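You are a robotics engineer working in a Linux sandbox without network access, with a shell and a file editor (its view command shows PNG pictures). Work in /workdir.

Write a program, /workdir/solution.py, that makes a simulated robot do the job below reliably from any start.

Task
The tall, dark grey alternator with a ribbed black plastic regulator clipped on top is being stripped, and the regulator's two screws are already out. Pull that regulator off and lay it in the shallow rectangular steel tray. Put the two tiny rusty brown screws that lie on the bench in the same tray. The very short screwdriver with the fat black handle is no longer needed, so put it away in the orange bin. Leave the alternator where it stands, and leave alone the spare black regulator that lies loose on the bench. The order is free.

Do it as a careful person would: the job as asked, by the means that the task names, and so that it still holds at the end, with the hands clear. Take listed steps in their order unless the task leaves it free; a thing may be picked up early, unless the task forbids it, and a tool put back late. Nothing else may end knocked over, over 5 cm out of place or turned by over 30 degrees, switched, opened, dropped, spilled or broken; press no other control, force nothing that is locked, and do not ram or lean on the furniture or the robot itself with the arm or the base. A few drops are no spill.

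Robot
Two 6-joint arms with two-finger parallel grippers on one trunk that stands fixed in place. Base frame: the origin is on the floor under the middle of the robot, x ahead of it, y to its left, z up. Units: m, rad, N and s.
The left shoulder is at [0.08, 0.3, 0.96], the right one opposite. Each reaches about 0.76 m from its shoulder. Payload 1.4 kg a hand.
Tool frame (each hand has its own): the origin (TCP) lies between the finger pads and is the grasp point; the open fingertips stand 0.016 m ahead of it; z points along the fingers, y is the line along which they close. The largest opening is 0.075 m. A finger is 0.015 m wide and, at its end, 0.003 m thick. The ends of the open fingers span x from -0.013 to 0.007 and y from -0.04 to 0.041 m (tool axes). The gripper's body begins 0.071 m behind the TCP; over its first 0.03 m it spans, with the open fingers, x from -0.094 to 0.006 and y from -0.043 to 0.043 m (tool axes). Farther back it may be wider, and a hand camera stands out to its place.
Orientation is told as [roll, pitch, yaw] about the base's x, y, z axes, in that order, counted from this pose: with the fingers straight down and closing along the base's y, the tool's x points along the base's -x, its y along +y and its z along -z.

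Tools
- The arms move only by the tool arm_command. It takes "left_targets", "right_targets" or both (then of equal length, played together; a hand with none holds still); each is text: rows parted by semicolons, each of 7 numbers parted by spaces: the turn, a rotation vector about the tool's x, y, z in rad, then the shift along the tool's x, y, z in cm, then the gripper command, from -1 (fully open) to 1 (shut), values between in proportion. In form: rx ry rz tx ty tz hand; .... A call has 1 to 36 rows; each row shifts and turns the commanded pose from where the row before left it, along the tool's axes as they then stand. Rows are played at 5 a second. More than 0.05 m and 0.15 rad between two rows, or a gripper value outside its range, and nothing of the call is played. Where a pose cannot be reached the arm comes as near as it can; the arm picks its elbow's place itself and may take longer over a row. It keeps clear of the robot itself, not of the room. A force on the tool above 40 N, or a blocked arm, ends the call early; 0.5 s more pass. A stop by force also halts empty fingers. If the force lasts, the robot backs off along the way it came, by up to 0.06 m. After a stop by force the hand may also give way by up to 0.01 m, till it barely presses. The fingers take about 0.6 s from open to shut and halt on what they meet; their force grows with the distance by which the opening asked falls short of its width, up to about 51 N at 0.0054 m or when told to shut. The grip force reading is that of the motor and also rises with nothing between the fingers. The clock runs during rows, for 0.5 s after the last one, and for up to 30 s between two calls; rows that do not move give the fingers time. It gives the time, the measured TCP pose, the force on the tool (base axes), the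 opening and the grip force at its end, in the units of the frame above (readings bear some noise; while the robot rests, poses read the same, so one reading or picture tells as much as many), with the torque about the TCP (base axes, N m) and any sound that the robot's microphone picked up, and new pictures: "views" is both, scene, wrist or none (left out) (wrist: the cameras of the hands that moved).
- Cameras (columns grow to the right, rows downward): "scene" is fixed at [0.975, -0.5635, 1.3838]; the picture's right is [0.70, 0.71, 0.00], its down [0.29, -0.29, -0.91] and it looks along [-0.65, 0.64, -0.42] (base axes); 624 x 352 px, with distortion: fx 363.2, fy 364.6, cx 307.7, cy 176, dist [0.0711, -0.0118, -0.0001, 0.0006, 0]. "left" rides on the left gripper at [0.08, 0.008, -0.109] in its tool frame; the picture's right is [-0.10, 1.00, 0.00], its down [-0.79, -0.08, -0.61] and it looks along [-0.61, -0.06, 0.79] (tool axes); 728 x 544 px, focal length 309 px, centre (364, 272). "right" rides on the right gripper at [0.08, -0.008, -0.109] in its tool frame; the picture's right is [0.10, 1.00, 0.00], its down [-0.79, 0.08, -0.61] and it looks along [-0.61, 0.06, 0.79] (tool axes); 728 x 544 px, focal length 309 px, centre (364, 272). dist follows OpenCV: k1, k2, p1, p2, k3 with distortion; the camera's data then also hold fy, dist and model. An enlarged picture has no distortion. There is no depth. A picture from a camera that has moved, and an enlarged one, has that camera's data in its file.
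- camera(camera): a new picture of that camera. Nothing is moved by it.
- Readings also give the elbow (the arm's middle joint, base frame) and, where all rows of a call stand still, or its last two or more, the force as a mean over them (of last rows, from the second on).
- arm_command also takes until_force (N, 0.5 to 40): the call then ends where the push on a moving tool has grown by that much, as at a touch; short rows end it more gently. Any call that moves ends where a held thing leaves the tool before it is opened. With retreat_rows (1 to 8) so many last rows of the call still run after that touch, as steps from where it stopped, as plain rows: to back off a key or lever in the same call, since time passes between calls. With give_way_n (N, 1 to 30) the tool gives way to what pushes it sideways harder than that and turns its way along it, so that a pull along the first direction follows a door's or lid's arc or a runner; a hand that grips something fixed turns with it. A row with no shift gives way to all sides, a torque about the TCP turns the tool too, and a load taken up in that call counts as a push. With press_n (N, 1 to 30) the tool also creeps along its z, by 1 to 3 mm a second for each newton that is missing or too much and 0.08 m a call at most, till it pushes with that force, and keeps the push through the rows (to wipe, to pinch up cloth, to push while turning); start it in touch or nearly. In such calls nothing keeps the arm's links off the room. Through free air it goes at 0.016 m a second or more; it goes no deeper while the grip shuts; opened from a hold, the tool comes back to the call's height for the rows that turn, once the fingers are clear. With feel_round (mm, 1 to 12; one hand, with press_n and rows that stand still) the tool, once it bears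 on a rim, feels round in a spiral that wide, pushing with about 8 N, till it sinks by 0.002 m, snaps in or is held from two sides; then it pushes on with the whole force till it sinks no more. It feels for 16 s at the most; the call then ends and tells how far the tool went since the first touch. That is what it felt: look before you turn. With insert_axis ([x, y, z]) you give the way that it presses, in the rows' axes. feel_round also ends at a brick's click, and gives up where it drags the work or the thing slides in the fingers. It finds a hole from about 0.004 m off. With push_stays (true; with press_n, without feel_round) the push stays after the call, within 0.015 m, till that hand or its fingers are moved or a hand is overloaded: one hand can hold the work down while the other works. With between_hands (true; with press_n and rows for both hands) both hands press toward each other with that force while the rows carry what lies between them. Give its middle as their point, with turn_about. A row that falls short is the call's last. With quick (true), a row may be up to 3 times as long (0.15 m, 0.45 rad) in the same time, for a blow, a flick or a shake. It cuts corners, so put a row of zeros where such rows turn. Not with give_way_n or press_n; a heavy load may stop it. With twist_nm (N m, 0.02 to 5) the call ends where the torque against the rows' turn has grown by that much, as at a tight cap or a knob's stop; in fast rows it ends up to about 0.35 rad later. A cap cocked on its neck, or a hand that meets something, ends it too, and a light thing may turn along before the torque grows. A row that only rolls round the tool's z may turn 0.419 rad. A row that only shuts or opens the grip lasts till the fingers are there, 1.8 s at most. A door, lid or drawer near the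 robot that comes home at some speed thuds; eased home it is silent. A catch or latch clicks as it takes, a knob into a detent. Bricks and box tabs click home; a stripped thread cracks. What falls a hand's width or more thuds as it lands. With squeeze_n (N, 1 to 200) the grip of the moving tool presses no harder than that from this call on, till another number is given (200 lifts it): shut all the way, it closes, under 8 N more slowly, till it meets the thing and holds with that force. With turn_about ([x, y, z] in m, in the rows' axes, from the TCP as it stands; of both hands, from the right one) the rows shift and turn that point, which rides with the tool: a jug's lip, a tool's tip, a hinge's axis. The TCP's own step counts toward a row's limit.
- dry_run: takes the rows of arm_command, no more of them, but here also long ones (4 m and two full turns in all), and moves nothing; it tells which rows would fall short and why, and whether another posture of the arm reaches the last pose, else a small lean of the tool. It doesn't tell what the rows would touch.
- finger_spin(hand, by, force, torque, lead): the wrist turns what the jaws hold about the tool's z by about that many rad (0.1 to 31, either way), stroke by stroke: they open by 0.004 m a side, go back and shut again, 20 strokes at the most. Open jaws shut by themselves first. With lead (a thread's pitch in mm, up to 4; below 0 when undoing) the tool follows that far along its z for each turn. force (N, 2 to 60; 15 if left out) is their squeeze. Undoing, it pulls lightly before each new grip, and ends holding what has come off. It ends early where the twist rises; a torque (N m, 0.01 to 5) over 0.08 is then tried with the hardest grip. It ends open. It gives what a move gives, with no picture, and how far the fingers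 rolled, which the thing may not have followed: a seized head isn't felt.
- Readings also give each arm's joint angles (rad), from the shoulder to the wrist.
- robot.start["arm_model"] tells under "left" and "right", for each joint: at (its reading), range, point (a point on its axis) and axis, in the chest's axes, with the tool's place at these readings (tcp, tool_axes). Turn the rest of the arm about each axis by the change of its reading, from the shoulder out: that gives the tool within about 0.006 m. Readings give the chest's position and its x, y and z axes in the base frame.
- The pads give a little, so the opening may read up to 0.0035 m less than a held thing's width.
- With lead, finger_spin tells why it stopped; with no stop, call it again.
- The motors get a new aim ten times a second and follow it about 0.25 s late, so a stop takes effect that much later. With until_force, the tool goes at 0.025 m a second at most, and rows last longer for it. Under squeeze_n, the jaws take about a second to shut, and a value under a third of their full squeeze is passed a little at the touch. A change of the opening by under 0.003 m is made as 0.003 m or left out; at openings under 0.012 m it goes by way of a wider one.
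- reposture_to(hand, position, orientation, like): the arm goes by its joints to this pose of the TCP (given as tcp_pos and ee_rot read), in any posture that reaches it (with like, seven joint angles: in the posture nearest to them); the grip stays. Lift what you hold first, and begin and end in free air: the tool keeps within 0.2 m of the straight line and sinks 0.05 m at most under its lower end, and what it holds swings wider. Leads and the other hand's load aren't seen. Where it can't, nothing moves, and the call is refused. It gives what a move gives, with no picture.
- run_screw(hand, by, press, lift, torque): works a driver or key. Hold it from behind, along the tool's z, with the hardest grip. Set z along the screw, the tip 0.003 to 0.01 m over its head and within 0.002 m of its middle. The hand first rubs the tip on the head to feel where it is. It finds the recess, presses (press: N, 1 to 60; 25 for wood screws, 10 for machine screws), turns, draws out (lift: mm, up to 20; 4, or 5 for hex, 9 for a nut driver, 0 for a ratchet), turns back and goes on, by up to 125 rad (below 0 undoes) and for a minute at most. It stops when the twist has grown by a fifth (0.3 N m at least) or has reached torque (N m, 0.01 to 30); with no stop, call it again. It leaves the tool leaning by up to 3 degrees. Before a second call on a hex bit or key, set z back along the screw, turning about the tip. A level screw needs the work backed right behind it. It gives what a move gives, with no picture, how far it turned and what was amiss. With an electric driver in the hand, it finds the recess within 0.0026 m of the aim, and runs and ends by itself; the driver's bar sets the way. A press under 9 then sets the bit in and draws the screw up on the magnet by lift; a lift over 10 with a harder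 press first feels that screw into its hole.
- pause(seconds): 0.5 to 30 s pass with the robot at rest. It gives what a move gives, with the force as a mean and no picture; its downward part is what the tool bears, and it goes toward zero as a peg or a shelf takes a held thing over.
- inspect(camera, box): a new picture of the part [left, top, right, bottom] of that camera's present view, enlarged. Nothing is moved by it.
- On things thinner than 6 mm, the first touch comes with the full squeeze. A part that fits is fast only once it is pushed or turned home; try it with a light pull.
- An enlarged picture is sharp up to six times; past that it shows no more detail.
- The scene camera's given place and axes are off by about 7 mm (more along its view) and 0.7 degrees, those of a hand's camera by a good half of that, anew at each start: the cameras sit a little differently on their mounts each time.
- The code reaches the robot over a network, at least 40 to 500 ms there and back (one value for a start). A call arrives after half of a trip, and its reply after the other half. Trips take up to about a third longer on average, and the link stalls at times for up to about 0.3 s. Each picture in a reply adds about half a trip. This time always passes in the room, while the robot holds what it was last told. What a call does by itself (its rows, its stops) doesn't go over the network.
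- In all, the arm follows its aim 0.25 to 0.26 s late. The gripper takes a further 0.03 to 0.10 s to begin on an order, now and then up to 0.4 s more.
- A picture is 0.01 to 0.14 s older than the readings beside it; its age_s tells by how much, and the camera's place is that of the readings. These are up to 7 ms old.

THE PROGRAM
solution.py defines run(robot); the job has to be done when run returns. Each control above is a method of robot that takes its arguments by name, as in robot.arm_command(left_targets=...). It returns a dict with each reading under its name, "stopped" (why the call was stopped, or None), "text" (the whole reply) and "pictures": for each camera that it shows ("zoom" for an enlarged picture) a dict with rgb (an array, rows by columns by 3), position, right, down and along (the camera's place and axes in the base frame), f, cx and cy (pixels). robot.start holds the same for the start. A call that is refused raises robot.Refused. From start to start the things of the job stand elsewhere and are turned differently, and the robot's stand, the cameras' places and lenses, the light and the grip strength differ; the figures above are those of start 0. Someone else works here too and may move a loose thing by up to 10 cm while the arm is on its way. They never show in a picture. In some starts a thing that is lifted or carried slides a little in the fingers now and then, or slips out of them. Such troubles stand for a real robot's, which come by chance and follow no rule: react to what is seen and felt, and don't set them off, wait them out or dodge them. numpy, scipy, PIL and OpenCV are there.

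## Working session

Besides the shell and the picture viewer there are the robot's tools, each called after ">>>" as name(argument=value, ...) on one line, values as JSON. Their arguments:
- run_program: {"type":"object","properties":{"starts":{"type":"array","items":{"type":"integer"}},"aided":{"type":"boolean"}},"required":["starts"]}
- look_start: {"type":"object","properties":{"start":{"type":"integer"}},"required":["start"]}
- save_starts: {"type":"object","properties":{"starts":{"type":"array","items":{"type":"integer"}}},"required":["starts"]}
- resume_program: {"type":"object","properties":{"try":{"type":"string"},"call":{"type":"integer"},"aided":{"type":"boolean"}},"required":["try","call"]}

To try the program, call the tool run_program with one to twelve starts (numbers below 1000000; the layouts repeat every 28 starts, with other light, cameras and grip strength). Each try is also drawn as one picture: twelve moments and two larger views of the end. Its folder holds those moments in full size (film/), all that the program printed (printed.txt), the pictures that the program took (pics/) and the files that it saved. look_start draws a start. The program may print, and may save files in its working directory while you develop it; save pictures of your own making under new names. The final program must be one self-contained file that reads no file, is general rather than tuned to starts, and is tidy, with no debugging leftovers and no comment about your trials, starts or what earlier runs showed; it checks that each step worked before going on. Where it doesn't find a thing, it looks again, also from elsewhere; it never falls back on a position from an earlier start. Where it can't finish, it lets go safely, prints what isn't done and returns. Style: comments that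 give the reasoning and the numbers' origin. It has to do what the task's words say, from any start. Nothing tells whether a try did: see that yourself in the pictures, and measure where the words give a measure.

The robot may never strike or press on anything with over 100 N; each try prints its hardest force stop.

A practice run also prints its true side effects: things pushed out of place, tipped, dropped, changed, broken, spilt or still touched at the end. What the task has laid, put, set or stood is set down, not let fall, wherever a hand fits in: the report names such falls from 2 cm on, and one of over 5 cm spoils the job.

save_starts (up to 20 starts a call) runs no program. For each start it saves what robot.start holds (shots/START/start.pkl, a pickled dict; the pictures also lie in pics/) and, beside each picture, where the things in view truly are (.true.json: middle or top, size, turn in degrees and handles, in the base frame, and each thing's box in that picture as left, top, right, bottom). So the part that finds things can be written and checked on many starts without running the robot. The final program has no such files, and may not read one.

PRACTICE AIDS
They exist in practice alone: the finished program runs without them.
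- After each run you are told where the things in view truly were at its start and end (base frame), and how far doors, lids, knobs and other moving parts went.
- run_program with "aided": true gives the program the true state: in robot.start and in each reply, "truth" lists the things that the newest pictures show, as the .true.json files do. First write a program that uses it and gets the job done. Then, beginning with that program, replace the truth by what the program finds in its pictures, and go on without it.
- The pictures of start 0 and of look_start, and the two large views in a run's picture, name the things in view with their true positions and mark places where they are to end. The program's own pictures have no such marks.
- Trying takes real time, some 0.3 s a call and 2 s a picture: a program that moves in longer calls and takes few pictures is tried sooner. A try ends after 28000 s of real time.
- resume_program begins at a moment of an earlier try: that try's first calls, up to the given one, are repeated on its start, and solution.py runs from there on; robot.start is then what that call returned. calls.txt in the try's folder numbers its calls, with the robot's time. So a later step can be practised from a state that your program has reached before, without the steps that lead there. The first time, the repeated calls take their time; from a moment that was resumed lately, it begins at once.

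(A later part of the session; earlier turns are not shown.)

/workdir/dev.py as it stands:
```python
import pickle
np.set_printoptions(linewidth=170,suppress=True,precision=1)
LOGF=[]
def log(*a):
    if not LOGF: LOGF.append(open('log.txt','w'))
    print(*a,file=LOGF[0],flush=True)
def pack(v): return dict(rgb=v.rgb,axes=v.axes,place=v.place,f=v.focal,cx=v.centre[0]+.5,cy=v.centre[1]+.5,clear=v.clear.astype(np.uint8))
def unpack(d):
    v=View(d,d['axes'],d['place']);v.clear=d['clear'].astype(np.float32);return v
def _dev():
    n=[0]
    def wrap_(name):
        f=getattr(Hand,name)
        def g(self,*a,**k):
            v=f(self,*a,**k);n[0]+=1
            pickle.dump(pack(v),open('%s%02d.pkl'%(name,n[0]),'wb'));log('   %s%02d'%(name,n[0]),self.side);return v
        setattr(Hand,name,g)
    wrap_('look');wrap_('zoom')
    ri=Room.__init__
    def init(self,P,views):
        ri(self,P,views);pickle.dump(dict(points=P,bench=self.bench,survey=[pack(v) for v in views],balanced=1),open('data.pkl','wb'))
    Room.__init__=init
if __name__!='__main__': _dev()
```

```bash
cd /workdir && ls && cat build.sh && wc -l src/*
```

```text
ba.py
ba0.pkl
ba1.pkl
ba2.py
ba3.py
build.sh
dev.py
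dry.py
e1.py
e2.py
ed.py
exp_drop.py
exp_probe.py
exp_res.py
exp_slip.py
explore_lib.py
fing.py
fing2.py
fitsag.py
holds.py
kin.py
lg.sh
load.py
m1.py
m2.py
m3.py
m4.py
m5.py
m6.py
m7.py
m8.py
mont.py
mt.py
old
pics
plan.txt
reach.py
res.txt
runs
shots
solution.py
src
start0
sv.py
t1.py
t10.py
t11.py
t12.py
t13.py
t14.py
t15.py
t16.py
t17.py
t18.py
t19.py
t2.py
t20.py
t21.py
t22.py
t23.py
t24.py
t25.py
t26.py
t27.py
t28.py
t29.py
t3.py
t30.py
t4.py
t5.py
t6.py
t7.py
t8.py
t9.py
tab.py
tcal.py
tj.py
v
#!/bin/sh
# dev build: src + dev helpers + extra files
cat src/*.py dev.py "$@" > solution.py
  164 src/a_geometry.py
   87 src/b_views.py
  191 src/c_hand.py
   98 src/d_calibration.py
   23 src/e_survey.py
   54 src/f_charts.py
  417 src/g_things.py
  158 src/h_room.py
  436 src/i_job.py
 1628 total
```

```bash
cd /workdir && cat src/a_geometry.py src/b_views.py src/c_hand.py
```

```text
import copy
import functools
import heapq
import itertools

import cv2
import numpy as np
from scipy.optimize import least_squares
from scipy.sparse import coo_matrix
from scipy.sparse.csgraph import connected_components
from scipy.spatial.transform import Rotation

MM = 0.001
DEG = np.pi / 180
UP = np.array([0.0, 0.0, 1.0])
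FINGERS_DOWN = np.diag([-1.0, 1.0, -1.0])  # the tool's axes at roll = pitch = yaw = 0


class Trouble(Exception):
    """A step did not work; the text says what was seen or felt."""


# ---------------------------------------------------------------- geometry

def turn(vector):
    return cv2.Rodrigues(np.asarray(vector, float))[0]


def turn_vector(matrix):
    return Rotation.from_matrix(matrix).as_rotvec()


def nearest_rotation(columns):
    return Rotation.from_matrix(np.array(columns, float).T).as_matrix()


def unit(vectors):
    return vectors / (np.linalg.norm(vectors, axis=-1, keepdims=True) + 1e-12)


def distance(a, b):
    return float(np.linalg.norm(np.subtract(a, b)))


def wrap(angle, period=2 * np.pi):
    return (angle + period / 2) % period - period / 2


def posed(point, yaw=0.0, pitch=0.0, roll=0.0):
    """A pose: a thing is pitched nose up, rolled about the level line ahead, and then yawed."""
    return np.array([*point[:3], yaw, pitch, roll], float)


def tool_axes(stance):
    """A stance is the pose of the fingertips' middle. Its angles are called heading, lean and
    tilt: the fingers lean from straight down toward the heading, and close across it."""
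    return turn([0, 0, stance[3]]) @ turn([stance[5], 0, 0]) @ turn([0, -stance[4], 0]) @ FINGERS_DOWN


def raised(stance, height):
    return stance + posed(height * UP)


def backed_off(stance, way):
    return stance - posed(way * tool_axes(stance)[:, 2])


def placed(points, poses):
    """Points (n, 3) of a thing at each pose of (..., 6): gives (..., n, 3)."""
    poses = np.asarray(poses, float)[..., None, :]
    xyz = list(np.asarray(points, float).reshape(-1, 3).T)
    for angle, i, j in ((poses[..., 4], 0, 2), (poses[..., 5], 1, 2), (poses[..., 3], 0, 1)):
        if angle.any():
            c, s = np.cos(angle), np.sin(angle)
            xyz[i], xyz[j] = c * xyz[i] - s * xyz[j], s * xyz[i] + c * xyz[j]
    return np.stack(np.broadcast_arrays(*xyz), -1) + poses[..., :3]


def turned(points, poses):
    return placed(points, np.multiply(poses, (0, 0, 0, 1, 1, 1)))


def in_frame(points, pose):
    """The reverse of placed, for one level pose."""
    return (np.asarray(points) - pose[:3]) @ turn([0, 0, pose[3]])


def moved_along(pose, before, now):
    """The pose or stance that is to a thing's new pose what this one was to its old pose."""
    point = now[:3] + turn([0, 0, now[3]]) @ in_frame(pose[:3], before)
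    return posed(point, pose[3] + now[3] - before[3], *pose[4:])


def grid(*axes):
    return np.array(list(itertools.product(*axes)), float)


def wedge(first, last):
    """Corners of a block between two level rectangles, each (x from, to, y from, to, z)."""
    return np.array([grid(end[:2], end[2:4], end[4:]) for end in (first, last)]).reshape(8, 3)


def filled(corners, spacing):
    """Points all over a wedge's faces."""
    block = corners.reshape(2, 2, 2, 3)
    lengths = [np.linalg.norm(np.diff(block, axis=i), axis=-1).max() for i in range(3)]
    shares = grid(*[np.linspace(0, 1, 2 + int(length / spacing)) for length in lengths])
    u, v, w = (np.c_[1 - s, s] for s in shares[(shares % 1 == 0).any(1)].T)
    return np.einsum("ni,nj,nk,ijkc->nc", u, v, w, block)


def climb(score, start, steps, rounds=4):
    """Pattern search for the top of score, which rates many candidates at once."""
    best = np.array(start, float)
    moves = np.unique(grid(*[(-s, 0, s) for s in steps]), axis=0)
    moves = moves[np.count_nonzero(moves, axis=1) <= 2]
    for _ in range(rounds):
        for _ in range(6):
            rating = score(best + moves)
            move = moves[rating.argmax()]
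            best = best + move
            if not move.any():
                break
        moves = moves / 2
    return best, float(rating.max())


class Kinematics:
    """An arm's joint chain as robot.start describes it."""

    def __init__(self, model, chest):
        self.joints = [i for i, (low, high) in enumerate(model["range"]) if high > low]
        self.home = np.array(model["at"])[self.joints]
        self.limits = np.array(model["range"])[self.joints]
        self.points = np.array(model["point"])[self.joints] + chest
        self.axes = unit(np.array(model["axis"])[self.joints])
        self.tcp = np.array(model["tcp"]) + chest
        self.tool = nearest_rotation(model["tool_axes"])
        self.shoulder = self.points[0]

    def forward(self, angles):
        """The TCP, the tool's axes, and a point and the axis of each joint."""
        axes, shift, pivots, spins = np.eye(3), np.zeros(3), [], []
        for point, axis, change in zip(self.points, self.axes, angles - self.home):
            pivots.append(axes @ point + shift)
            spins.append(axes @ axis)
            axes = axes @ turn(axis * change)
            shift = pivots[-1] - axes @ point
        return axes @ self.tcp + shift, axes @ self.tool, np.array(pivots), np.array(spins)

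    def inverse(self, position, axes, angles, zeros=0):
        """Joint angles for a pose by damped Newton steps, or None if it is out of reach."""
        lever = 0.2  # about the hand's length: weighs radians against metres
        for _ in range(30):
            tcp, tool, pivots, spins = self.forward(angles)
            miss = np.r_[position - tcp, lever * turn_vector(axes @ tool.T)]
            if np.linalg.norm(miss) < 0.1 * MM:
                return angles
            jacobian = np.c_[np.cross(spins, tcp - pivots), lever * spins].T
            step = jacobian.T @ np.linalg.solve(jacobian @ jacobian.T + 2e-5 * np.eye(6), miss)
            step *= min(1, 0.4 / np.abs(step).max())
            angles = np.clip(angles + step - zeros, *(self.limits + [0.03, -0.03]).T) + zeros
        return None


# ---------------------------------------------------------------- pictures

def edge_field(grey, blur):
    """Edge direction as a doubled-angle vector of length 0..1, so light-to-dark and dark-to-light
    count alike and clutter averages to zero. On the logarithm, black parts show their edges too."""
    smooth = cv2.GaussianBlur(np.log(grey + 25), (0, 0), blur)
    gx, gy = (cv2.Sobel(smooth, cv2.CV_32F, *d) * blur / 8 for d in ((1, 0), (0, 1)))
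    size = np.hypot(gx, gy) + 1e-6
    weight = 1 / (size * (size + 0.06))  # half weight at a step of about 15 %
    return np.dstack([(gx * gx - gy * gy) * weight, 2 * gx * gy * weight])


def sample(image, pixels):
    flat = pixels.reshape(-1, 1, 2).astype(np.float32)
    parts = [cv2.remap(image, flat[i:i + 30000], None, cv2.INTER_LINEAR)  # remap's size limit
             for i in range(0, len(flat), 30000)]
    return np.concatenate(parts).reshape(pixels.shape[:-1] + image.shape[2:])


class View:
    """A hand camera's picture and where it was taken from."""

    def __init__(self, picture, axes, place, balance=1.0):
        self.rgb = np.clip(picture["rgb"][..., :3] * balance + 0.5, 0, 255).astype(np.uint8)
        self.grey = self.rgb.mean(2, dtype=np.float32)
        self.axes, self.place, self.focal = axes, place, picture["f"]
        self.centre = np.array([picture["cx"], picture["cy"]]) - 0.5  # pixel i spans i..i+1
        self.clear = np.ones(self.grey.shape, np.float32)
        self.fields = {}

    def covered(self, points, margin):
        """1 where a convex block in front of the camera shows; margin: 1 widens, 0 narrows it."""
        outline = cv2.convexHull(np.clip(self.pixels(points), -9999, 9999).astype(np.int32))
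        mask = cv2.fillConvexPoly(np.zeros_like(self.clear), outline, 1)
        return cv2.polylines(mask, [outline], True, margin, 9)

    def through(self, window, grey):
        """The same view, but with another picture and only what shows through this window."""
        part = copy.copy(self)
        part.rgb, part.grey, part.fields = np.dstack([grey] * 3), grey, {}
        part.clear = self.clear * self.covered(window, 0)
        return part

    def pixels(self, points):
        local = np.tensordot(points - self.place, self.axes, 1)
        return local[..., :2] / np.maximum(local[..., 2:], 0.01) * self.focal + self.centre

    def rays(self, pixels):
        flat = (np.asarray(pixels, float) - self.centre) / self.focal
        return unit(np.concatenate([flat, np.ones_like(flat[..., :1])], -1) @ self.axes.T)

    def sees(self, points):
        return sample(self.clear, self.pixels(points))

    def field(self, blur):
        if blur not in self.fields:
            self.fields[blur] = edge_field(self.grey, blur) * self.clear[..., None]
        return self.fields[blur]

    def edge_match(self, points, tangents, blur):
        """For each model point: 1 on a strong edge that runs its way, -1 on one across it."""
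        pixels = self.pixels(points)
        du, dv = np.moveaxis(unit(self.pixels(points + 0.1 * MM * tangents) - pixels), -1, 0)
        field = sample(self.field(blur), pixels)
        return field[..., 0] * (dv * dv - du * du) - field[..., 1] * 2 * du * dv


class Outline:
    """Edges of a model as evenly spaced points with their directions."""

    def __init__(self, lines, spacing):
        points, tangents = [], []
        for line in map(np.array, lines):
            for a, b in zip(line[:-1], line[1:]):
                count = max(1, round(distance(a, b) / spacing))
                points += [a + (b - a) * (i + 0.5) / count for i in range(count)]
                tangents += [unit(b - a)] * count
        self.points, self.tangents = np.array(points), np.array(tangents)

    def match(self, views, poses, blur):
        """Mean edge match of the model at each pose, over the points that the views see."""
        points, tangents = placed(self.points, poses), turned(self.tangents, poses)
        total = sum(v.edge_match(points, tangents, blur).sum(-1) for v in views)
        seen = sum(v.sees(points).sum(-1) for v in views)
        return total / np.maximum(seen, 0.7 * len(self.points))


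# ---------------------------------------------------------------- hands

# What the motors cannot read, as hand pictures showed it: the links sag by so many rad per metre
# of the hand's lever, and trail the motors by a little play.
SAG = np.array([0, 0.029, 0.004, 0.047, 0.013, 0.021])
PLAY = np.array([0.14, 0.04, 0.02, 0, 0.09, 0.04]) * DEG
WIDEST = 0.075
# The fingertips' middle, and the edges of an open finger that its camera sees (tool axes).
TIP = np.array([0.002, 0, 0.016])
CAMERA = np.array([0.08, 0, -0.109]) - TIP
FINGER_EDGES = [
    [(7, 38.2, 14.7), (7, 39.3, 14.7), (7, 41.4, 5), (7, 43.4, -8), (7, 47.5, -20),
     (7, 54.1, -35), (7, 60.2, -50)],
    [(-3, 37.5, 16), (-8, 36.9, 8), (-12.9, 36.5, 0), (-20.4, 36.3, -12), (-28.4, 36.4, -25)]]


def gripper_blocks(opening):
    """In tool axes: the fingers, which thicken ever faster, and the body behind them, as the task
    and the pictures give them."""
    half = opening / 2 / MM
    sections = [(back, 7, half, half + thick, z)
                for back, thick, z in ((-3, 3, 16), (-33, 11, -20), (-63, 27, -56))]
    fingers = [wedge(*pair) * [1, side, 1] for pair in zip(sections, sections[1:]) for side in (1, -1)]
    wide = max(43, half + 29)
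    body = wedge((-80, 7, -wide, wide, -56), (-94, 7, -wide, wide, -71))
    case = wedge((-94, 7, -wide, wide, -71), (-94, 7, -wide, wide, -105))
    return [part * MM for part in (*fingers, body, case)]


def gripper_points(opening):
    """The whole hand from its fingertips, with the wrist and the camera on its stalk."""
    blocks = gripper_blocks(opening) + [
        wedge((-80, 15, -45, 45, -105), (-60, 30, -45, 45, -200)) * MM,
        wedge((7, 92, -22, 22, -98), (7, 102, -22, 22, -135)) * MM]
    return np.concatenate([filled(part, 0.007 if part[:, 2].max() > -0.05 else 0.015)
                           for part in blocks]) - TIP


class Reading:
    """One arm's readings at one moment."""

    def __init__(self, reply, side, chain, before=None):
        self.position = np.array(reply[side + "_tcp_pos"], float)
        self.axes = Rotation.from_euler("xyz", reply[side + "_ee_rot"]).as_matrix() @ FINGERS_DOWN
        self.opening = reply[side + "_opening"]
        self.force = np.array(reply[side + "_ft_force"], float)
        # The pose reads steadier than the joints do, so the angles are refined from it.
        told = np.array(reply[side + "_joint angles"], float)[chain.joints]
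        refined = chain.inverse(self.position, self.axes, told)
        self.angles = told if refined is None else refined
        self.slack = np.zeros(6) if before is None else np.clip(
            before.slack - (self.angles - before.angles), -PLAY, PLAY)


class Hand:
    """An arm with its gripper and camera. Poses are true ones, as far as it is calibrated."""

    def __init__(self, robot, side):
        self.robot, self.side = robot, side
        self.chain = Kinematics(robot.start["arm_model"][side], robot.start["chest position"])
        self.errors = np.zeros(12)  # joint zeros, the arm's foot, the camera's turn on its mount
        self.mount_shift = np.zeros(3)
        self.balance = np.ones(3)  # takes the camera's colour cast out
        self.reading = Reading(robot.start, side, self.chain)
        self.aim = self.reading.position, self.reading.axes
        self.grip = 1 - 2 * min(self.reading.opening / WIDEST, 1)
        self.home = self.load = None

    def bend(self, angles):
        tcp, _, pivots, spins = self.chain.forward(angles)
        weight_at = (tcp + 2 * pivots[4]) / 3
        return self.errors[:6] + SAG * (np.cross(weight_at - pivots, -UP) * spins).sum(1)

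    def true_pose(self, reading):
        read = self.chain.forward(reading.angles)
        true = self.chain.forward(reading.angles + self.bend(reading.angles) + reading.slack)
        return (reading.position + true[0] - read[0] + self.errors[6:9],
                true[1] @ read[1].T @ reading.axes)

    @property
    def stance(self):
        position, axes = self.true_pose(self.reading)
        heading, tilt, nod = Rotation.from_matrix(axes @ FINGERS_DOWN).as_euler("ZXY")
        return posed(position + axes @ TIP, heading, -nod, tilt)

    def camera_pose(self, picture, reading):
        """The mount's turn is taken about the fingertips, since the camera sees where they are."""
        position, axes = self.true_pose(reading)
        given_axes, given_place = self.given_mount(picture, reading)
        twist = turn(self.errors[9:])
        place = TIP + twist @ (given_place + self.mount_shift - TIP)
        return axes @ twist @ given_axes, position + axes @ place

    @staticmethod
    def given_mount(picture, reading):
        axes = nearest_rotation([picture["right"], picture["down"], picture["along"]])
        return reading.axes.T @ axes, reading.axes.T @ (picture["position"] - reading.position)

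    def view(self, picture, reading):
        view = View(picture, *self.camera_pose(picture, reading), self.balance)
        position, axes = self.true_pose(reading)
        for corners in gripper_blocks(reading.opening):
            view.clear *= 1 - view.covered(position + corners @ axes.T, 1)
        return view

    def find_fingers(self, shots):
        """Shift the camera on its mount till the open fingers' model lies on their edges, which
        are the only ones to stay put from picture to picture."""
        lines = [np.array(line) * MM * [1, side, 1] for line in FINGER_EDGES for side in (1, -1)]
        fingers = Outline(lines, 1.5 * MM)
        views = [View(picture, *self.given_mount(picture, reading)) for picture, reading in shots]
        span = np.arange(-12, 12.1, 1.5) * MM  # three times the stated error of the mount
        trials = grid(span, span, span, [0], [0], [0])
        best = trials[fingers.match(views[:3], trials, 2).argmax()]
        best, rating = climb(lambda p: fingers.match(views, p, 1), best, posed([0.8 * MM] * 3))
        self.mount_shift = -best[:3]
        return rating

    def motor_pose(self, stance):
        """The pose as the motors would read it with the hand truly in this stance, if in reach."""
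        axes = tool_axes(stance)
        angles = self.chain.inverse(stance[:3] - axes @ TIP - self.errors[6:9], axes,
                                    self.reading.angles, self.errors[:6])
        return None if angles is None else self.chain.forward(angles - self.bend(angles))[:2]

    def reaches(self, stance):
        """With room to spare, as the arm gives up a little before it is fully stretched."""
        outward = unit(backed_off(stance, 0.2)[:3] - self.chain.shoulder)
        return self.motor_pose(stance + posed(0.015 * outward)) is not None

    def send(self, position, axes, speed, rest=0, **options):
        """Play straight rows from the commanded pose to this one; returns the reply."""
        (start, now), rows = self.aim, []
        spin = turn_vector(now.T @ axes)
        count = int(np.ceil(max(distance(position, start) / (0.2 * speed),
                                np.linalg.norm(spin) / 0.1, 1)))
        count = min(count, 36 - rest)
        for _ in range(count):
            rows.append([*spin / count, *100 * now.T @ (position - start) / count, self.grip])
            now = now @ turn(spin / count)
        rows += [[0] * 6 + [self.grip]] * rest
        text = "; ".join(" ".join(f"{value:.5f}" for value in row) for row in rows)
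        reply = self.robot.arm_command(**{self.side + "_targets": text, "views": "none", **options})
        self.reading = Reading(reply, self.side, self.chain, self.reading)
        self.aim = position, axes
        log("STOPPED", reply["stopped"], reply["clock"]) if reply["stopped"] else None
        # A stop or a row out of reach leaves the command where the arm got to.
        if reply["stopped"] or distance(position, self.reading.position) > 0.02:
            self.aim = self.reading.position, self.reading.axes
        return reply

    def move(self, stance, speed=0.12, **options):
        target = self.motor_pose(stance)
        if target is None:
            raise Trouble(f"the {self.side} arm does not reach {np.round(stance[:3], 3)}")
        return self.send(*target, speed, **options)

    def creep(self, stance, tolerance=MM):
        """Friction leaves the arm up to 5 mm off: command it further by what is missing. The arm
        is as stiff as 1 N a mm, so with the command 9 mm ahead at most, it meets things gently."""
        still = 0
        for _ in range(7 + int(distance(stance[:3], self.stance[:3]) / 0.005)):
            before = self.stance[:3]
            miss = stance[:3] - before
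            log('   creep', miss * 1e3, (self.aim[0] - self.reading.position) * 1e3, self.reading.force)
            if np.abs(miss).max() < tolerance or still == 2:
                break
            lead = np.clip(self.aim[0] + 0.9 * miss - self.reading.position, -0.009, 0.009)
            self.send(self.reading.position + lead, self.aim[1], 0.025)
            still = still + 1 if distance(before, self.stance[:3]) < 0.3 * MM else 0
        return stance[:3] - self.stance[:3]

    def set_opening(self, opening, **options):
        self.grip = 1 - 2 * opening / WIDEST
        self.send(*self.aim, 0.02, rest=3, **options)

    def look(self):
        picture = self.robot.camera(camera=self.side)["pictures"][self.side]
        return self.view(picture, self.reading)

    def zoom(self, view, point, radius):
        """An enlarged picture of what lies round a point that the last view shows."""
        middle = view.pixels(np.asarray(point, float))
        size = np.array(view.grey.shape[::-1])
        half = np.clip(view.focal * radius / distance(point, view.place), 50, 250) * size / size[1]
        middle = np.clip(middle, half, size - half)
        box = [int(edge) for edge in np.r_[middle - half, middle + half]]
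        picture = self.robot.inspect(camera=self.side, box=box)["pictures"]["zoom"]
        return self.view(picture, self.reading)
```

```bash
cd /workdir && cat src/d_calibration.py src/e_survey.py src/f_charts.py src/h_room.py
```

```text
# ---------------------------------------------------------------- calibration

def features(view):
    """Camera rays to a picture's distinctive spots, and how each spot looks."""
    mask = cv2.erode(view.clear.astype(np.uint8), np.ones((15, 15), np.uint8))
    sift = cv2.SIFT_create(2500, contrastThreshold=0.02)
    keys, looks = sift.detectAndCompute(view.grey.astype(np.uint8), mask)
    pixels = np.array([key.pt for key in keys]) - 0.25  # SIFT's doubled picture shifts them
    return view.rays(pixels) @ view.axes, np.sqrt(looks / looks.sum(1, keepdims=True))


def shared_spots(first, second, focal):
    """Index pairs of the spots that look alike in two pictures and fit one camera motion."""
    likeness = first[1] @ second[1].T
    rows = np.arange(len(likeness))
    two = np.argpartition(-likeness, 1, axis=1)[:, :2]
    gaps = np.sqrt(np.maximum(2 - 2 * likeness[rows[:, None], two], 0))
    sure = (gaps[:, 0] < 0.75 * gaps[:, 1]) & (likeness.argmax(0)[two[:, 0]] == rows)
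    pairs = np.c_[rows, two[:, 0]][sure]
    if len(pairs) >= 20:
        a, b = first[0][pairs[:, 0]], second[0][pairs[:, 1]]
        _, fits = cv2.findEssentialMat(a[:, :2] / a[:, 2:], b[:, :2] / b[:, 2:], np.eye(3),
                                       cv2.RANSAC, 0.999, 1 / focal)
        if fits is not None and fits.sum() >= 16:
            return pairs[fits.ravel() > 0]
    return pairs[:0]


def sightings(views):
    """Every sighting of a spot that several pictures show: picture, camera ray, spot's number."""
    spots = [features(view) for view in views]
    counts = [len(rays) for rays, _ in spots]
    first = np.r_[0, np.cumsum(counts)]
    links = np.concatenate([shared_spots(spots[i], spots[j], views[i].focal) + first[[i, j]]
                            for i, j in itertools.combinations(range(len(views)), 2)
                            if distance(views[i].place, views[j].place) < 0.35])
    graph = coo_matrix((np.ones(len(links)), links.T), shape=(first[-1],) * 2)
    spot = connected_components(graph, directed=False)[1]
    return np.repeat(np.arange(len(views)), counts), np.concatenate([s[0] for s in spots]), spot


def meeting_points(places, rays, spot):
    """For each spot, the point nearest to all its rays."""
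    across = np.eye(3) - rays[:, :, None] * rays[:, None, :]
    terms = np.concatenate([across, across @ places[:, :, None]], 2).reshape(-1, 12)
    sums = np.stack([np.bincount(spot, term) for term in terms.T], 1).reshape(-1, 3, 4)
    return np.linalg.solve(sums[..., :3] + 1e-9 * np.eye(3), sums[..., 3:])[..., 0]


def on_bench(points, band):
    """The bench is the height at which most stains and other spots within reach lie."""
    near = (np.linalg.norm(points[:, :2], axis=1) < 0.85) & (np.abs(points[:, 2] - 0.8) < 0.25)
    heights = points[near, 2]
    crowd = (np.abs(heights[:, None] - heights) < band).sum(1)
    return near & (np.abs(points[:, 2] - heights[crowd.argmax()]) < 1.5 * band)


def calibrate(hands, shots):
    """Find both arms' errors from pictures of the bench, and return the spots that lie on it.

    The readings are degrees off, but in a way that a few constants explain. These are chosen so
    that all rays to a spot meet. shots: (hand, picture, reading)."""
    views = [hand.view(picture, reading) for hand, picture, reading in shots]
    all_shot, all_rays, all_spot = sightings(views)
    # The errors' usual sizes; the wrist's pitch carries most of the stated 2 to 6 degrees.
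    usual = np.tile(np.r_[np.array([1, 1, 1, 4, 1, 1]) * DEG, [0.015] * 3, [0.3 * DEG] * 3], 2)

    def reconstruct(errors, chosen):
        for hand, part in zip(hands, np.split(errors * usual, 2)):
            hand.errors = part
        axes, places = map(np.array, zip(*[h.camera_pose(p, r) for h, p, r in shots]))
        shot, spot = all_shot[chosen], np.unique(all_spot[chosen], return_inverse=True)[1]
        rays = (axes[shot] @ all_rays[chosen][:, :, None])[..., 0]
        points = meeting_points(places[shot], rays, spot)
        return points, (unit(points[spot] - places[shot]) - rays) * views[0].focal, rays, spot

    def residuals(errors, chosen, tolerance):
        misfit = reconstruct(errors, chosen)[1].ravel() / tolerance
        # Pictures cannot tell where both arms stand as a whole; on the whole the TCPs read true.
        drift = np.mean([hand.true_pose(r)[0] - r.position for hand, _, r in shots], 0)
        return np.r_[np.sign(misfit) * np.sqrt(np.log1p(misfit ** 2)), 5 * errors, drift / MM]

    errors, several = np.zeros(24), np.flatnonzero(np.bincount(all_spot)[all_spot] > 1)
    for tolerance in (8, 2, 0.7, 0.7):  # pixels; wrong matches count ever less
        points, misses, rays, spot = reconstruct(errors, several)
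        mean_ray = np.stack([np.bincount(spot, r) / np.bincount(spot) for r in rays.T], 1)
        wide = np.linalg.norm(mean_ray, axis=1) < np.cos(3.5 * DEG)  # else its depth is vague
        wrong = np.bincount(spot, np.linalg.norm(misses, axis=1) > 4 * tolerance) > 0
        good = wide & ~wrong
        if good.sum() < 150:
            raise Trouble("the hand cameras' pictures have too little in common to calibrate on")
        chosen = several[good[spot]]
        errors = least_squares(residuals, errors, args=(chosen, tolerance), max_nfev=6).x
    points, misses, _, _ = reconstruct(errors, chosen)
    log('calibrated', len(points), '%.2f' % np.median(np.linalg.norm(misses, axis=1)))
    return points[on_bench(points, MM)]


# ---------------------------------------------------------------- survey

# Fingertip poses of the right hand (x, y, height over the shoulder, heading, lean) from which its
# camera covers the bench within reach; the left one's are mirrored. They differ in every joint,
# which the calibration needs, and stay above the alternator's top.
SURVEY = [(0.35, -0.30, 0.11, 0, 22), (0.44, -0.22, 0.11, -10, 32), (0.35, -0.17, 0.10, 15, 18),
          (0.46, -0.10, 0.11, 20, 36), (0.35, -0.08, 0.10, 50, 22), (0.41, -0.02, 0.11, 20, 36),
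          (0.30, 0.00, 0.10, 30, 24)]


def survey(hand):
    """Pictures from all survey poses; the hand ends where it began them."""
    mirror = 1 if hand.side == "right" else -1
    shots = []
    for x, y, rise, heading, lean in SURVEY + SURVEY[:1]:
        stance = posed((x, y * mirror, hand.chain.points[1, 2] + rise), heading * mirror * DEG, lean * DEG)
        last = len(shots) == len(SURVEY)
        reply = hand.move(stance, rest=1, views="none" if last else "wrist")
        if not last:
            shots.append((reply["pictures"][hand.side], hand.reading))
    return shots



# ---------------------------------------------------------------- charts

class Chart:
    """A level rectangle of the room as a picture: rows go along x, columns along y."""

    def __init__(self, low, high, step):
        self.step = step
        self.xy = np.stack(np.meshgrid(np.arange(low[0], high[0], step),
                                       np.arange(low[1], high[1], step), indexing="ij"), -1)

    def colours(self, views, z):
        """What each view shows of this level, and where it shows it: what lies at this very height
        comes out at the same place in all of them."""
        points, colours, seen = np.dstack([self.xy, np.full(self.xy.shape[:2], z)]), [], []
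        for view in views:
            offsets = points - view.place
            near = (offsets @ view.axes[:, 2] > 0.03) & (np.linalg.norm(offsets, axis=-1) < 0.46)
            blur = max(0.3, 0.4 * self.step * view.focal / 0.25)  # against aliasing
            colours.append(sample(cv2.GaussianBlur(view.rgb, (0, 0), blur), view.pixels(points)))
            seen.append((view.sees(points) > 0.5) & near)
        return np.array(colours, np.float32), np.array(seen)

    def edges(self, views, z):
        """The views' mean edge field at this level; edges at other heights wash out."""
        colours, seen = self.colours(views, z)
        seen = np.array([cv2.erode(s.astype(np.float32), np.ones((5, 5))) for s in seen])[..., None]
        fields = np.array([edge_field(colour.mean(2), 0.7) for colour in colours])
        return cv2.GaussianBlur((fields * seen).sum(0) / (seen.sum(0) + 0.5), (0, 0), 0.7)

    def correlate(self, image, points, weights):
        """The weighted sum of the image over a pattern of points, laid at every place."""
        cells = np.round(points[:, :2] / self.step).astype(int)
        reach = np.abs(cells).max()
        kernel = np.zeros((2 * reach + 1,) * 2, np.float32)
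        np.add.at(kernel, tuple(cells.T + reach), weights)
        return cv2.filter2D(np.ascontiguousarray(image, np.float32), -1, kernel,
                            borderType=cv2.BORDER_CONSTANT)

    def peaks(self, rating, count, apart):
        """Row and column of the highest places that are the best within this distance."""
        window = np.ones((2 * round(apart / self.step) + 1,) * 2)
        cells = np.argwhere((rating == cv2.dilate(rating, window)) & (rating > 0))
        return cells[np.argsort(-rating[tuple(cells.T)])[:count]]

    def best_poses(self, rate, poses, count):
        """The best few of these poses, shifted to any place; rate(pose) rates all its shifts."""
        rating, best = np.zeros(self.xy.shape[:2]), np.zeros(self.xy.shape[:2], int)
        for index, pose in enumerate(poses):
            new = rate(pose)
            best[new > rating] = index
            rating = np.maximum(rating, new)
        return [np.r_[self.xy[i, j], poses[best[i, j]][2:]] for i, j in self.peaks(rating, count, 0.01)]


# ---------------------------------------------------------------- keeping clear

CLEAR = 0.012  # what the hand keeps from things: friction takes it up to 7 mm off its path
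DROOP = 0.010  # and so much more than that below it


def gap_to(across, above):
    """Distance to an upright prism, from that to its footprint and the height over its top."""
    return np.hypot(np.maximum(across, 0), np.maximum(above, 0)) + np.minimum(np.maximum(across, above), 0)


def outside_box(points, pose, size):
    """How far points lie outside a rectangle on the bench; below 0 inside it."""
    return gap_to(*np.moveaxis(np.abs(in_frame(points, pose)[..., :2]) - np.divide(size, 2), -1, 0))


class Room:
    """The bench and the things on it that the hands have to keep clear of."""

    def __init__(self, bench_spots, views):
        self.bench = float(np.median(bench_spots[:, 2]))
        self.front = float(np.percentile(bench_spots[:, 0], 2))  # its edge, but for stray spots
        self.first_views = self.views = views  # of the first and of the latest look round
        self.poses = {}  # where each thing was last seen
        self.posts = {}  # the upright cylinders that each takes up: x, y, radius, bottom, top

    def inland(self, point):
        """How far a point is from the bench's edge; below 0 beyond it."""
        return point[0] - self.front

    def holds(self, box, part):
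        """A thing that leans on the rim is not in; a tenth of its model may seem to, by error."""
        body = placed(part.body, self.poses[part])
        return np.percentile(outside_box(body, self.poses[box], box.size), 90) < 0

    def note(self, thing, pose):
        """What lies in a container goes with it."""
        if isinstance(thing, Container) and thing in self.poses:
            for part in [p for p in self.posts if isinstance(p, Part) and self.holds(thing, p)]:
                self.note(part, moved_along(self.poses[part], self.poses[thing], pose))
        if thing is SEATED:
            self.note(ALTERNATOR, pose)
        self.clear_away(thing)
        self.poses[thing] = pose
        self.posts[thing] = [(*placed([(x, y, 0)], pose)[0, :2], *size) for x, y, *size in thing.posts]

    def clear_away(self, part):
        for form in LOOSE if part in LOOSE else (part,):
            self.posts.pop(form, None)

    def other_posts(self, but):
        return [post for thing, posts in self.posts.items() if thing not in but for post in posts]

    def taken(self, xy, but):
        return any(distance(xy, (x, y)) < radius + 2 * MM and bottom == 0
                   for x, y, radius, bottom, _ in self.other_posts(but))

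    def hidden(self, eye, point, depth):
        """Does the line of sight go so deep through the alternator, well below its top?"""
        x, y, z = (np.linspace(point[:3], eye, 50) - self.bench * UP).T
        return any((gap_to(np.hypot(x - px, y - py) - radius,
                           np.maximum(z - min(top, 0.11), bottom - z)) < -depth).any()
                   for px, py, radius, bottom, top in self.posts.get(ALTERNATOR, ()))

    def clearance(self, stance, shape, but=(), brush=0):
        """The least gap from the things to a hand in this stance; shape: points from its tips.
        It may brush the posts by so much, but never a wall, which it would land on."""
        points = stance[:3] + shape @ tool_axes(stance).T
        height = points[:, 2] - self.bench
        gaps = [gap_to(np.hypot(points[:, 0] - x, points[:, 1] - y) - radius,
                       np.maximum(height - top, bottom - height)) + brush
                for x, y, radius, bottom, top in self.other_posts(but)
                if np.hypot(stance[0] - x, stance[1] - y) < 0.2 + radius]
        gaps += [gap_to(np.abs(outside_box(points, self.poses[box], box.size) + 1.5 * MM) - 1.5 * MM,
                        height - box.height) for box in (TRAY, BIN) if box in self.poses]
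        # Only the fingers go to the bench. The camera may dip below it, short of the drawer's pull.
        gaps.append(gap_to(self.front - 0.022 - points[:, 0], height)[shape[:, 2] < -0.08])
        return min(gap.min() for gap in gaps)

    def best_stance(self, hands, options, shape, way_in, *leeway):
        """Of (cost, stance) options, one in the hands' reach with room all along the way in, or
        None. A cost counts like so much less room."""
        best, top = None, -np.inf
        for cost, stance in sorted(options, key=lambda option: option[0]):
            if CLEAR - cost <= top:
                break
            room, least, path = CLEAR, max(MM, top + cost), np.linspace(stance, way_in(stance), 5)
            for point in path:
                room = min(room, self.clearance(point, shape, *leeway)) if room > least else room
            if room > least and all(hand.reaches(end) for hand in hands for end in path[[-1, 0]]):
                best, top = stance, room - cost
        log('  stance', hands[0].side, None if best is None else (np.r_[best[:3] * 1e3, best[3:] / DEG], 'room %.1f' % (self.clearance(best, shape, *leeway) * 1e3)))
        return best

    def route(self, hand, goal, shape):
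        """Stances between which straight moves are clear, by an A* search on a lattice along the
        direct way. A load stays low and over the bench if it can, so that a slip does no harm."""
        start = hand.stance
        ends = [(end, self.clearance(raised(end, -DROOP), shape)) for end in (start, goal)]

        def clear(stance):  # from a tight end the way has to lead out into the open
            needed = min(CLEAR, *(gap + 0.3 * distance(end[:3], stance[:3]) for end, gap in ends))
            return self.clearance(raised(stance, -DROOP), shape) > needed - 3 * MM

        def risk(stance):
            if hand.load is None:
                return 0
            inland = self.inland(stance[:3] + tool_axes(stance) @ hand.load.middle)
            return max(0, stance[2] - max(start[2], goal[2])) + 3 * max(0, 0.01 - inland)

        def count(a, b, spacing):  # a turn counts by how far it swings the hand's body
            return 1 + int(np.linalg.norm((b - a) * [1, 1, 1, 0.06, 0.1, 0.1]) / spacing)

        def straight(a, b):
            return all(map(clear, np.linspace(a, b, 1 + count(a, b, 0.006))[1:-1]))

        if straight(start, goal):
            return [goal]
        origin, last = (0, 0, 0, 0), (count(start, goal, 0.01), 0, 0, 0)
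        across = unit(np.cross(UP, goal[:3] - start[:3] + 1e-6))
        steps = np.array([(goal - start) / last[0], posed(0.01 * across), posed(0.01 * UP),
                          posed((0, 0, 0), 15 * DEG)])
        queue, parents = [(0, 0, origin, None)], {}
        while last not in parents:
            if not queue or len(parents) > 30000:
                raise Trouble(f"the {hand.side} hand finds no clear way")
            _, cost, node, parent = heapq.heappop(queue)
            if node in parents:
                continue
            parents[node], stance = parent, start + node @ steps
            if node != origin and not (stance[2] > min(start[2], goal[2]) - MM and clear(stance)
                                       and hand.motor_pose(stance)):
                continue
            cost += 1 + risk(stance) / 0.01
            for new in node + np.r_[np.eye(4, dtype=int), -np.eye(4, dtype=int)]:
                if -3 <= new[0] <= last[0] + 3 and abs(new[3]) <= 4:  # estimate tripled, for speed
                    heapq.heappush(queue, (cost + 3 * np.abs(new - last).sum(), cost, tuple(new), node))
        nodes = [last]
        while nodes[0] != origin:
            nodes.insert(0, parents[nodes[0]])
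        stances, corners = start + nodes @ steps, [0]
        while corners[-1] < len(nodes) - 1:
            corners.append(next(i for i in range(len(nodes) - 1, corners[-1], -1)
                                if i == corners[-1] + 1 or straight(stances[corners[-1]], stances[i])))
        log('  route', len(parents), len(corners) - 1)
        return list(stances[corners[1:]])

    def bare_bench(self, chart):
        """Where the chart shows bare bench: pale, grey and without lines, such as a lead's or the
        front edge's. Dirt has no direction and does not count."""
        colours, seen = chart.colours(self.views, self.bench)
        colour = (colours * seen[..., None]).sum(0) / np.maximum(seen.sum(0), 1)[..., None]
        colour = cv2.GaussianBlur(colour.astype(np.float32), (0, 0), 2 * MM / chart.step)
        lines = cv2.GaussianBlur(chart.edges(self.views, self.bench), (0, 0), 3 * MM / chart.step)
        pale = colour.min(2) > np.maximum(0.7 * colour.max(2), 0.4 * np.percentile(colour, 85))
        return pale & (np.linalg.norm(lines, axis=2) < 0.27)
```

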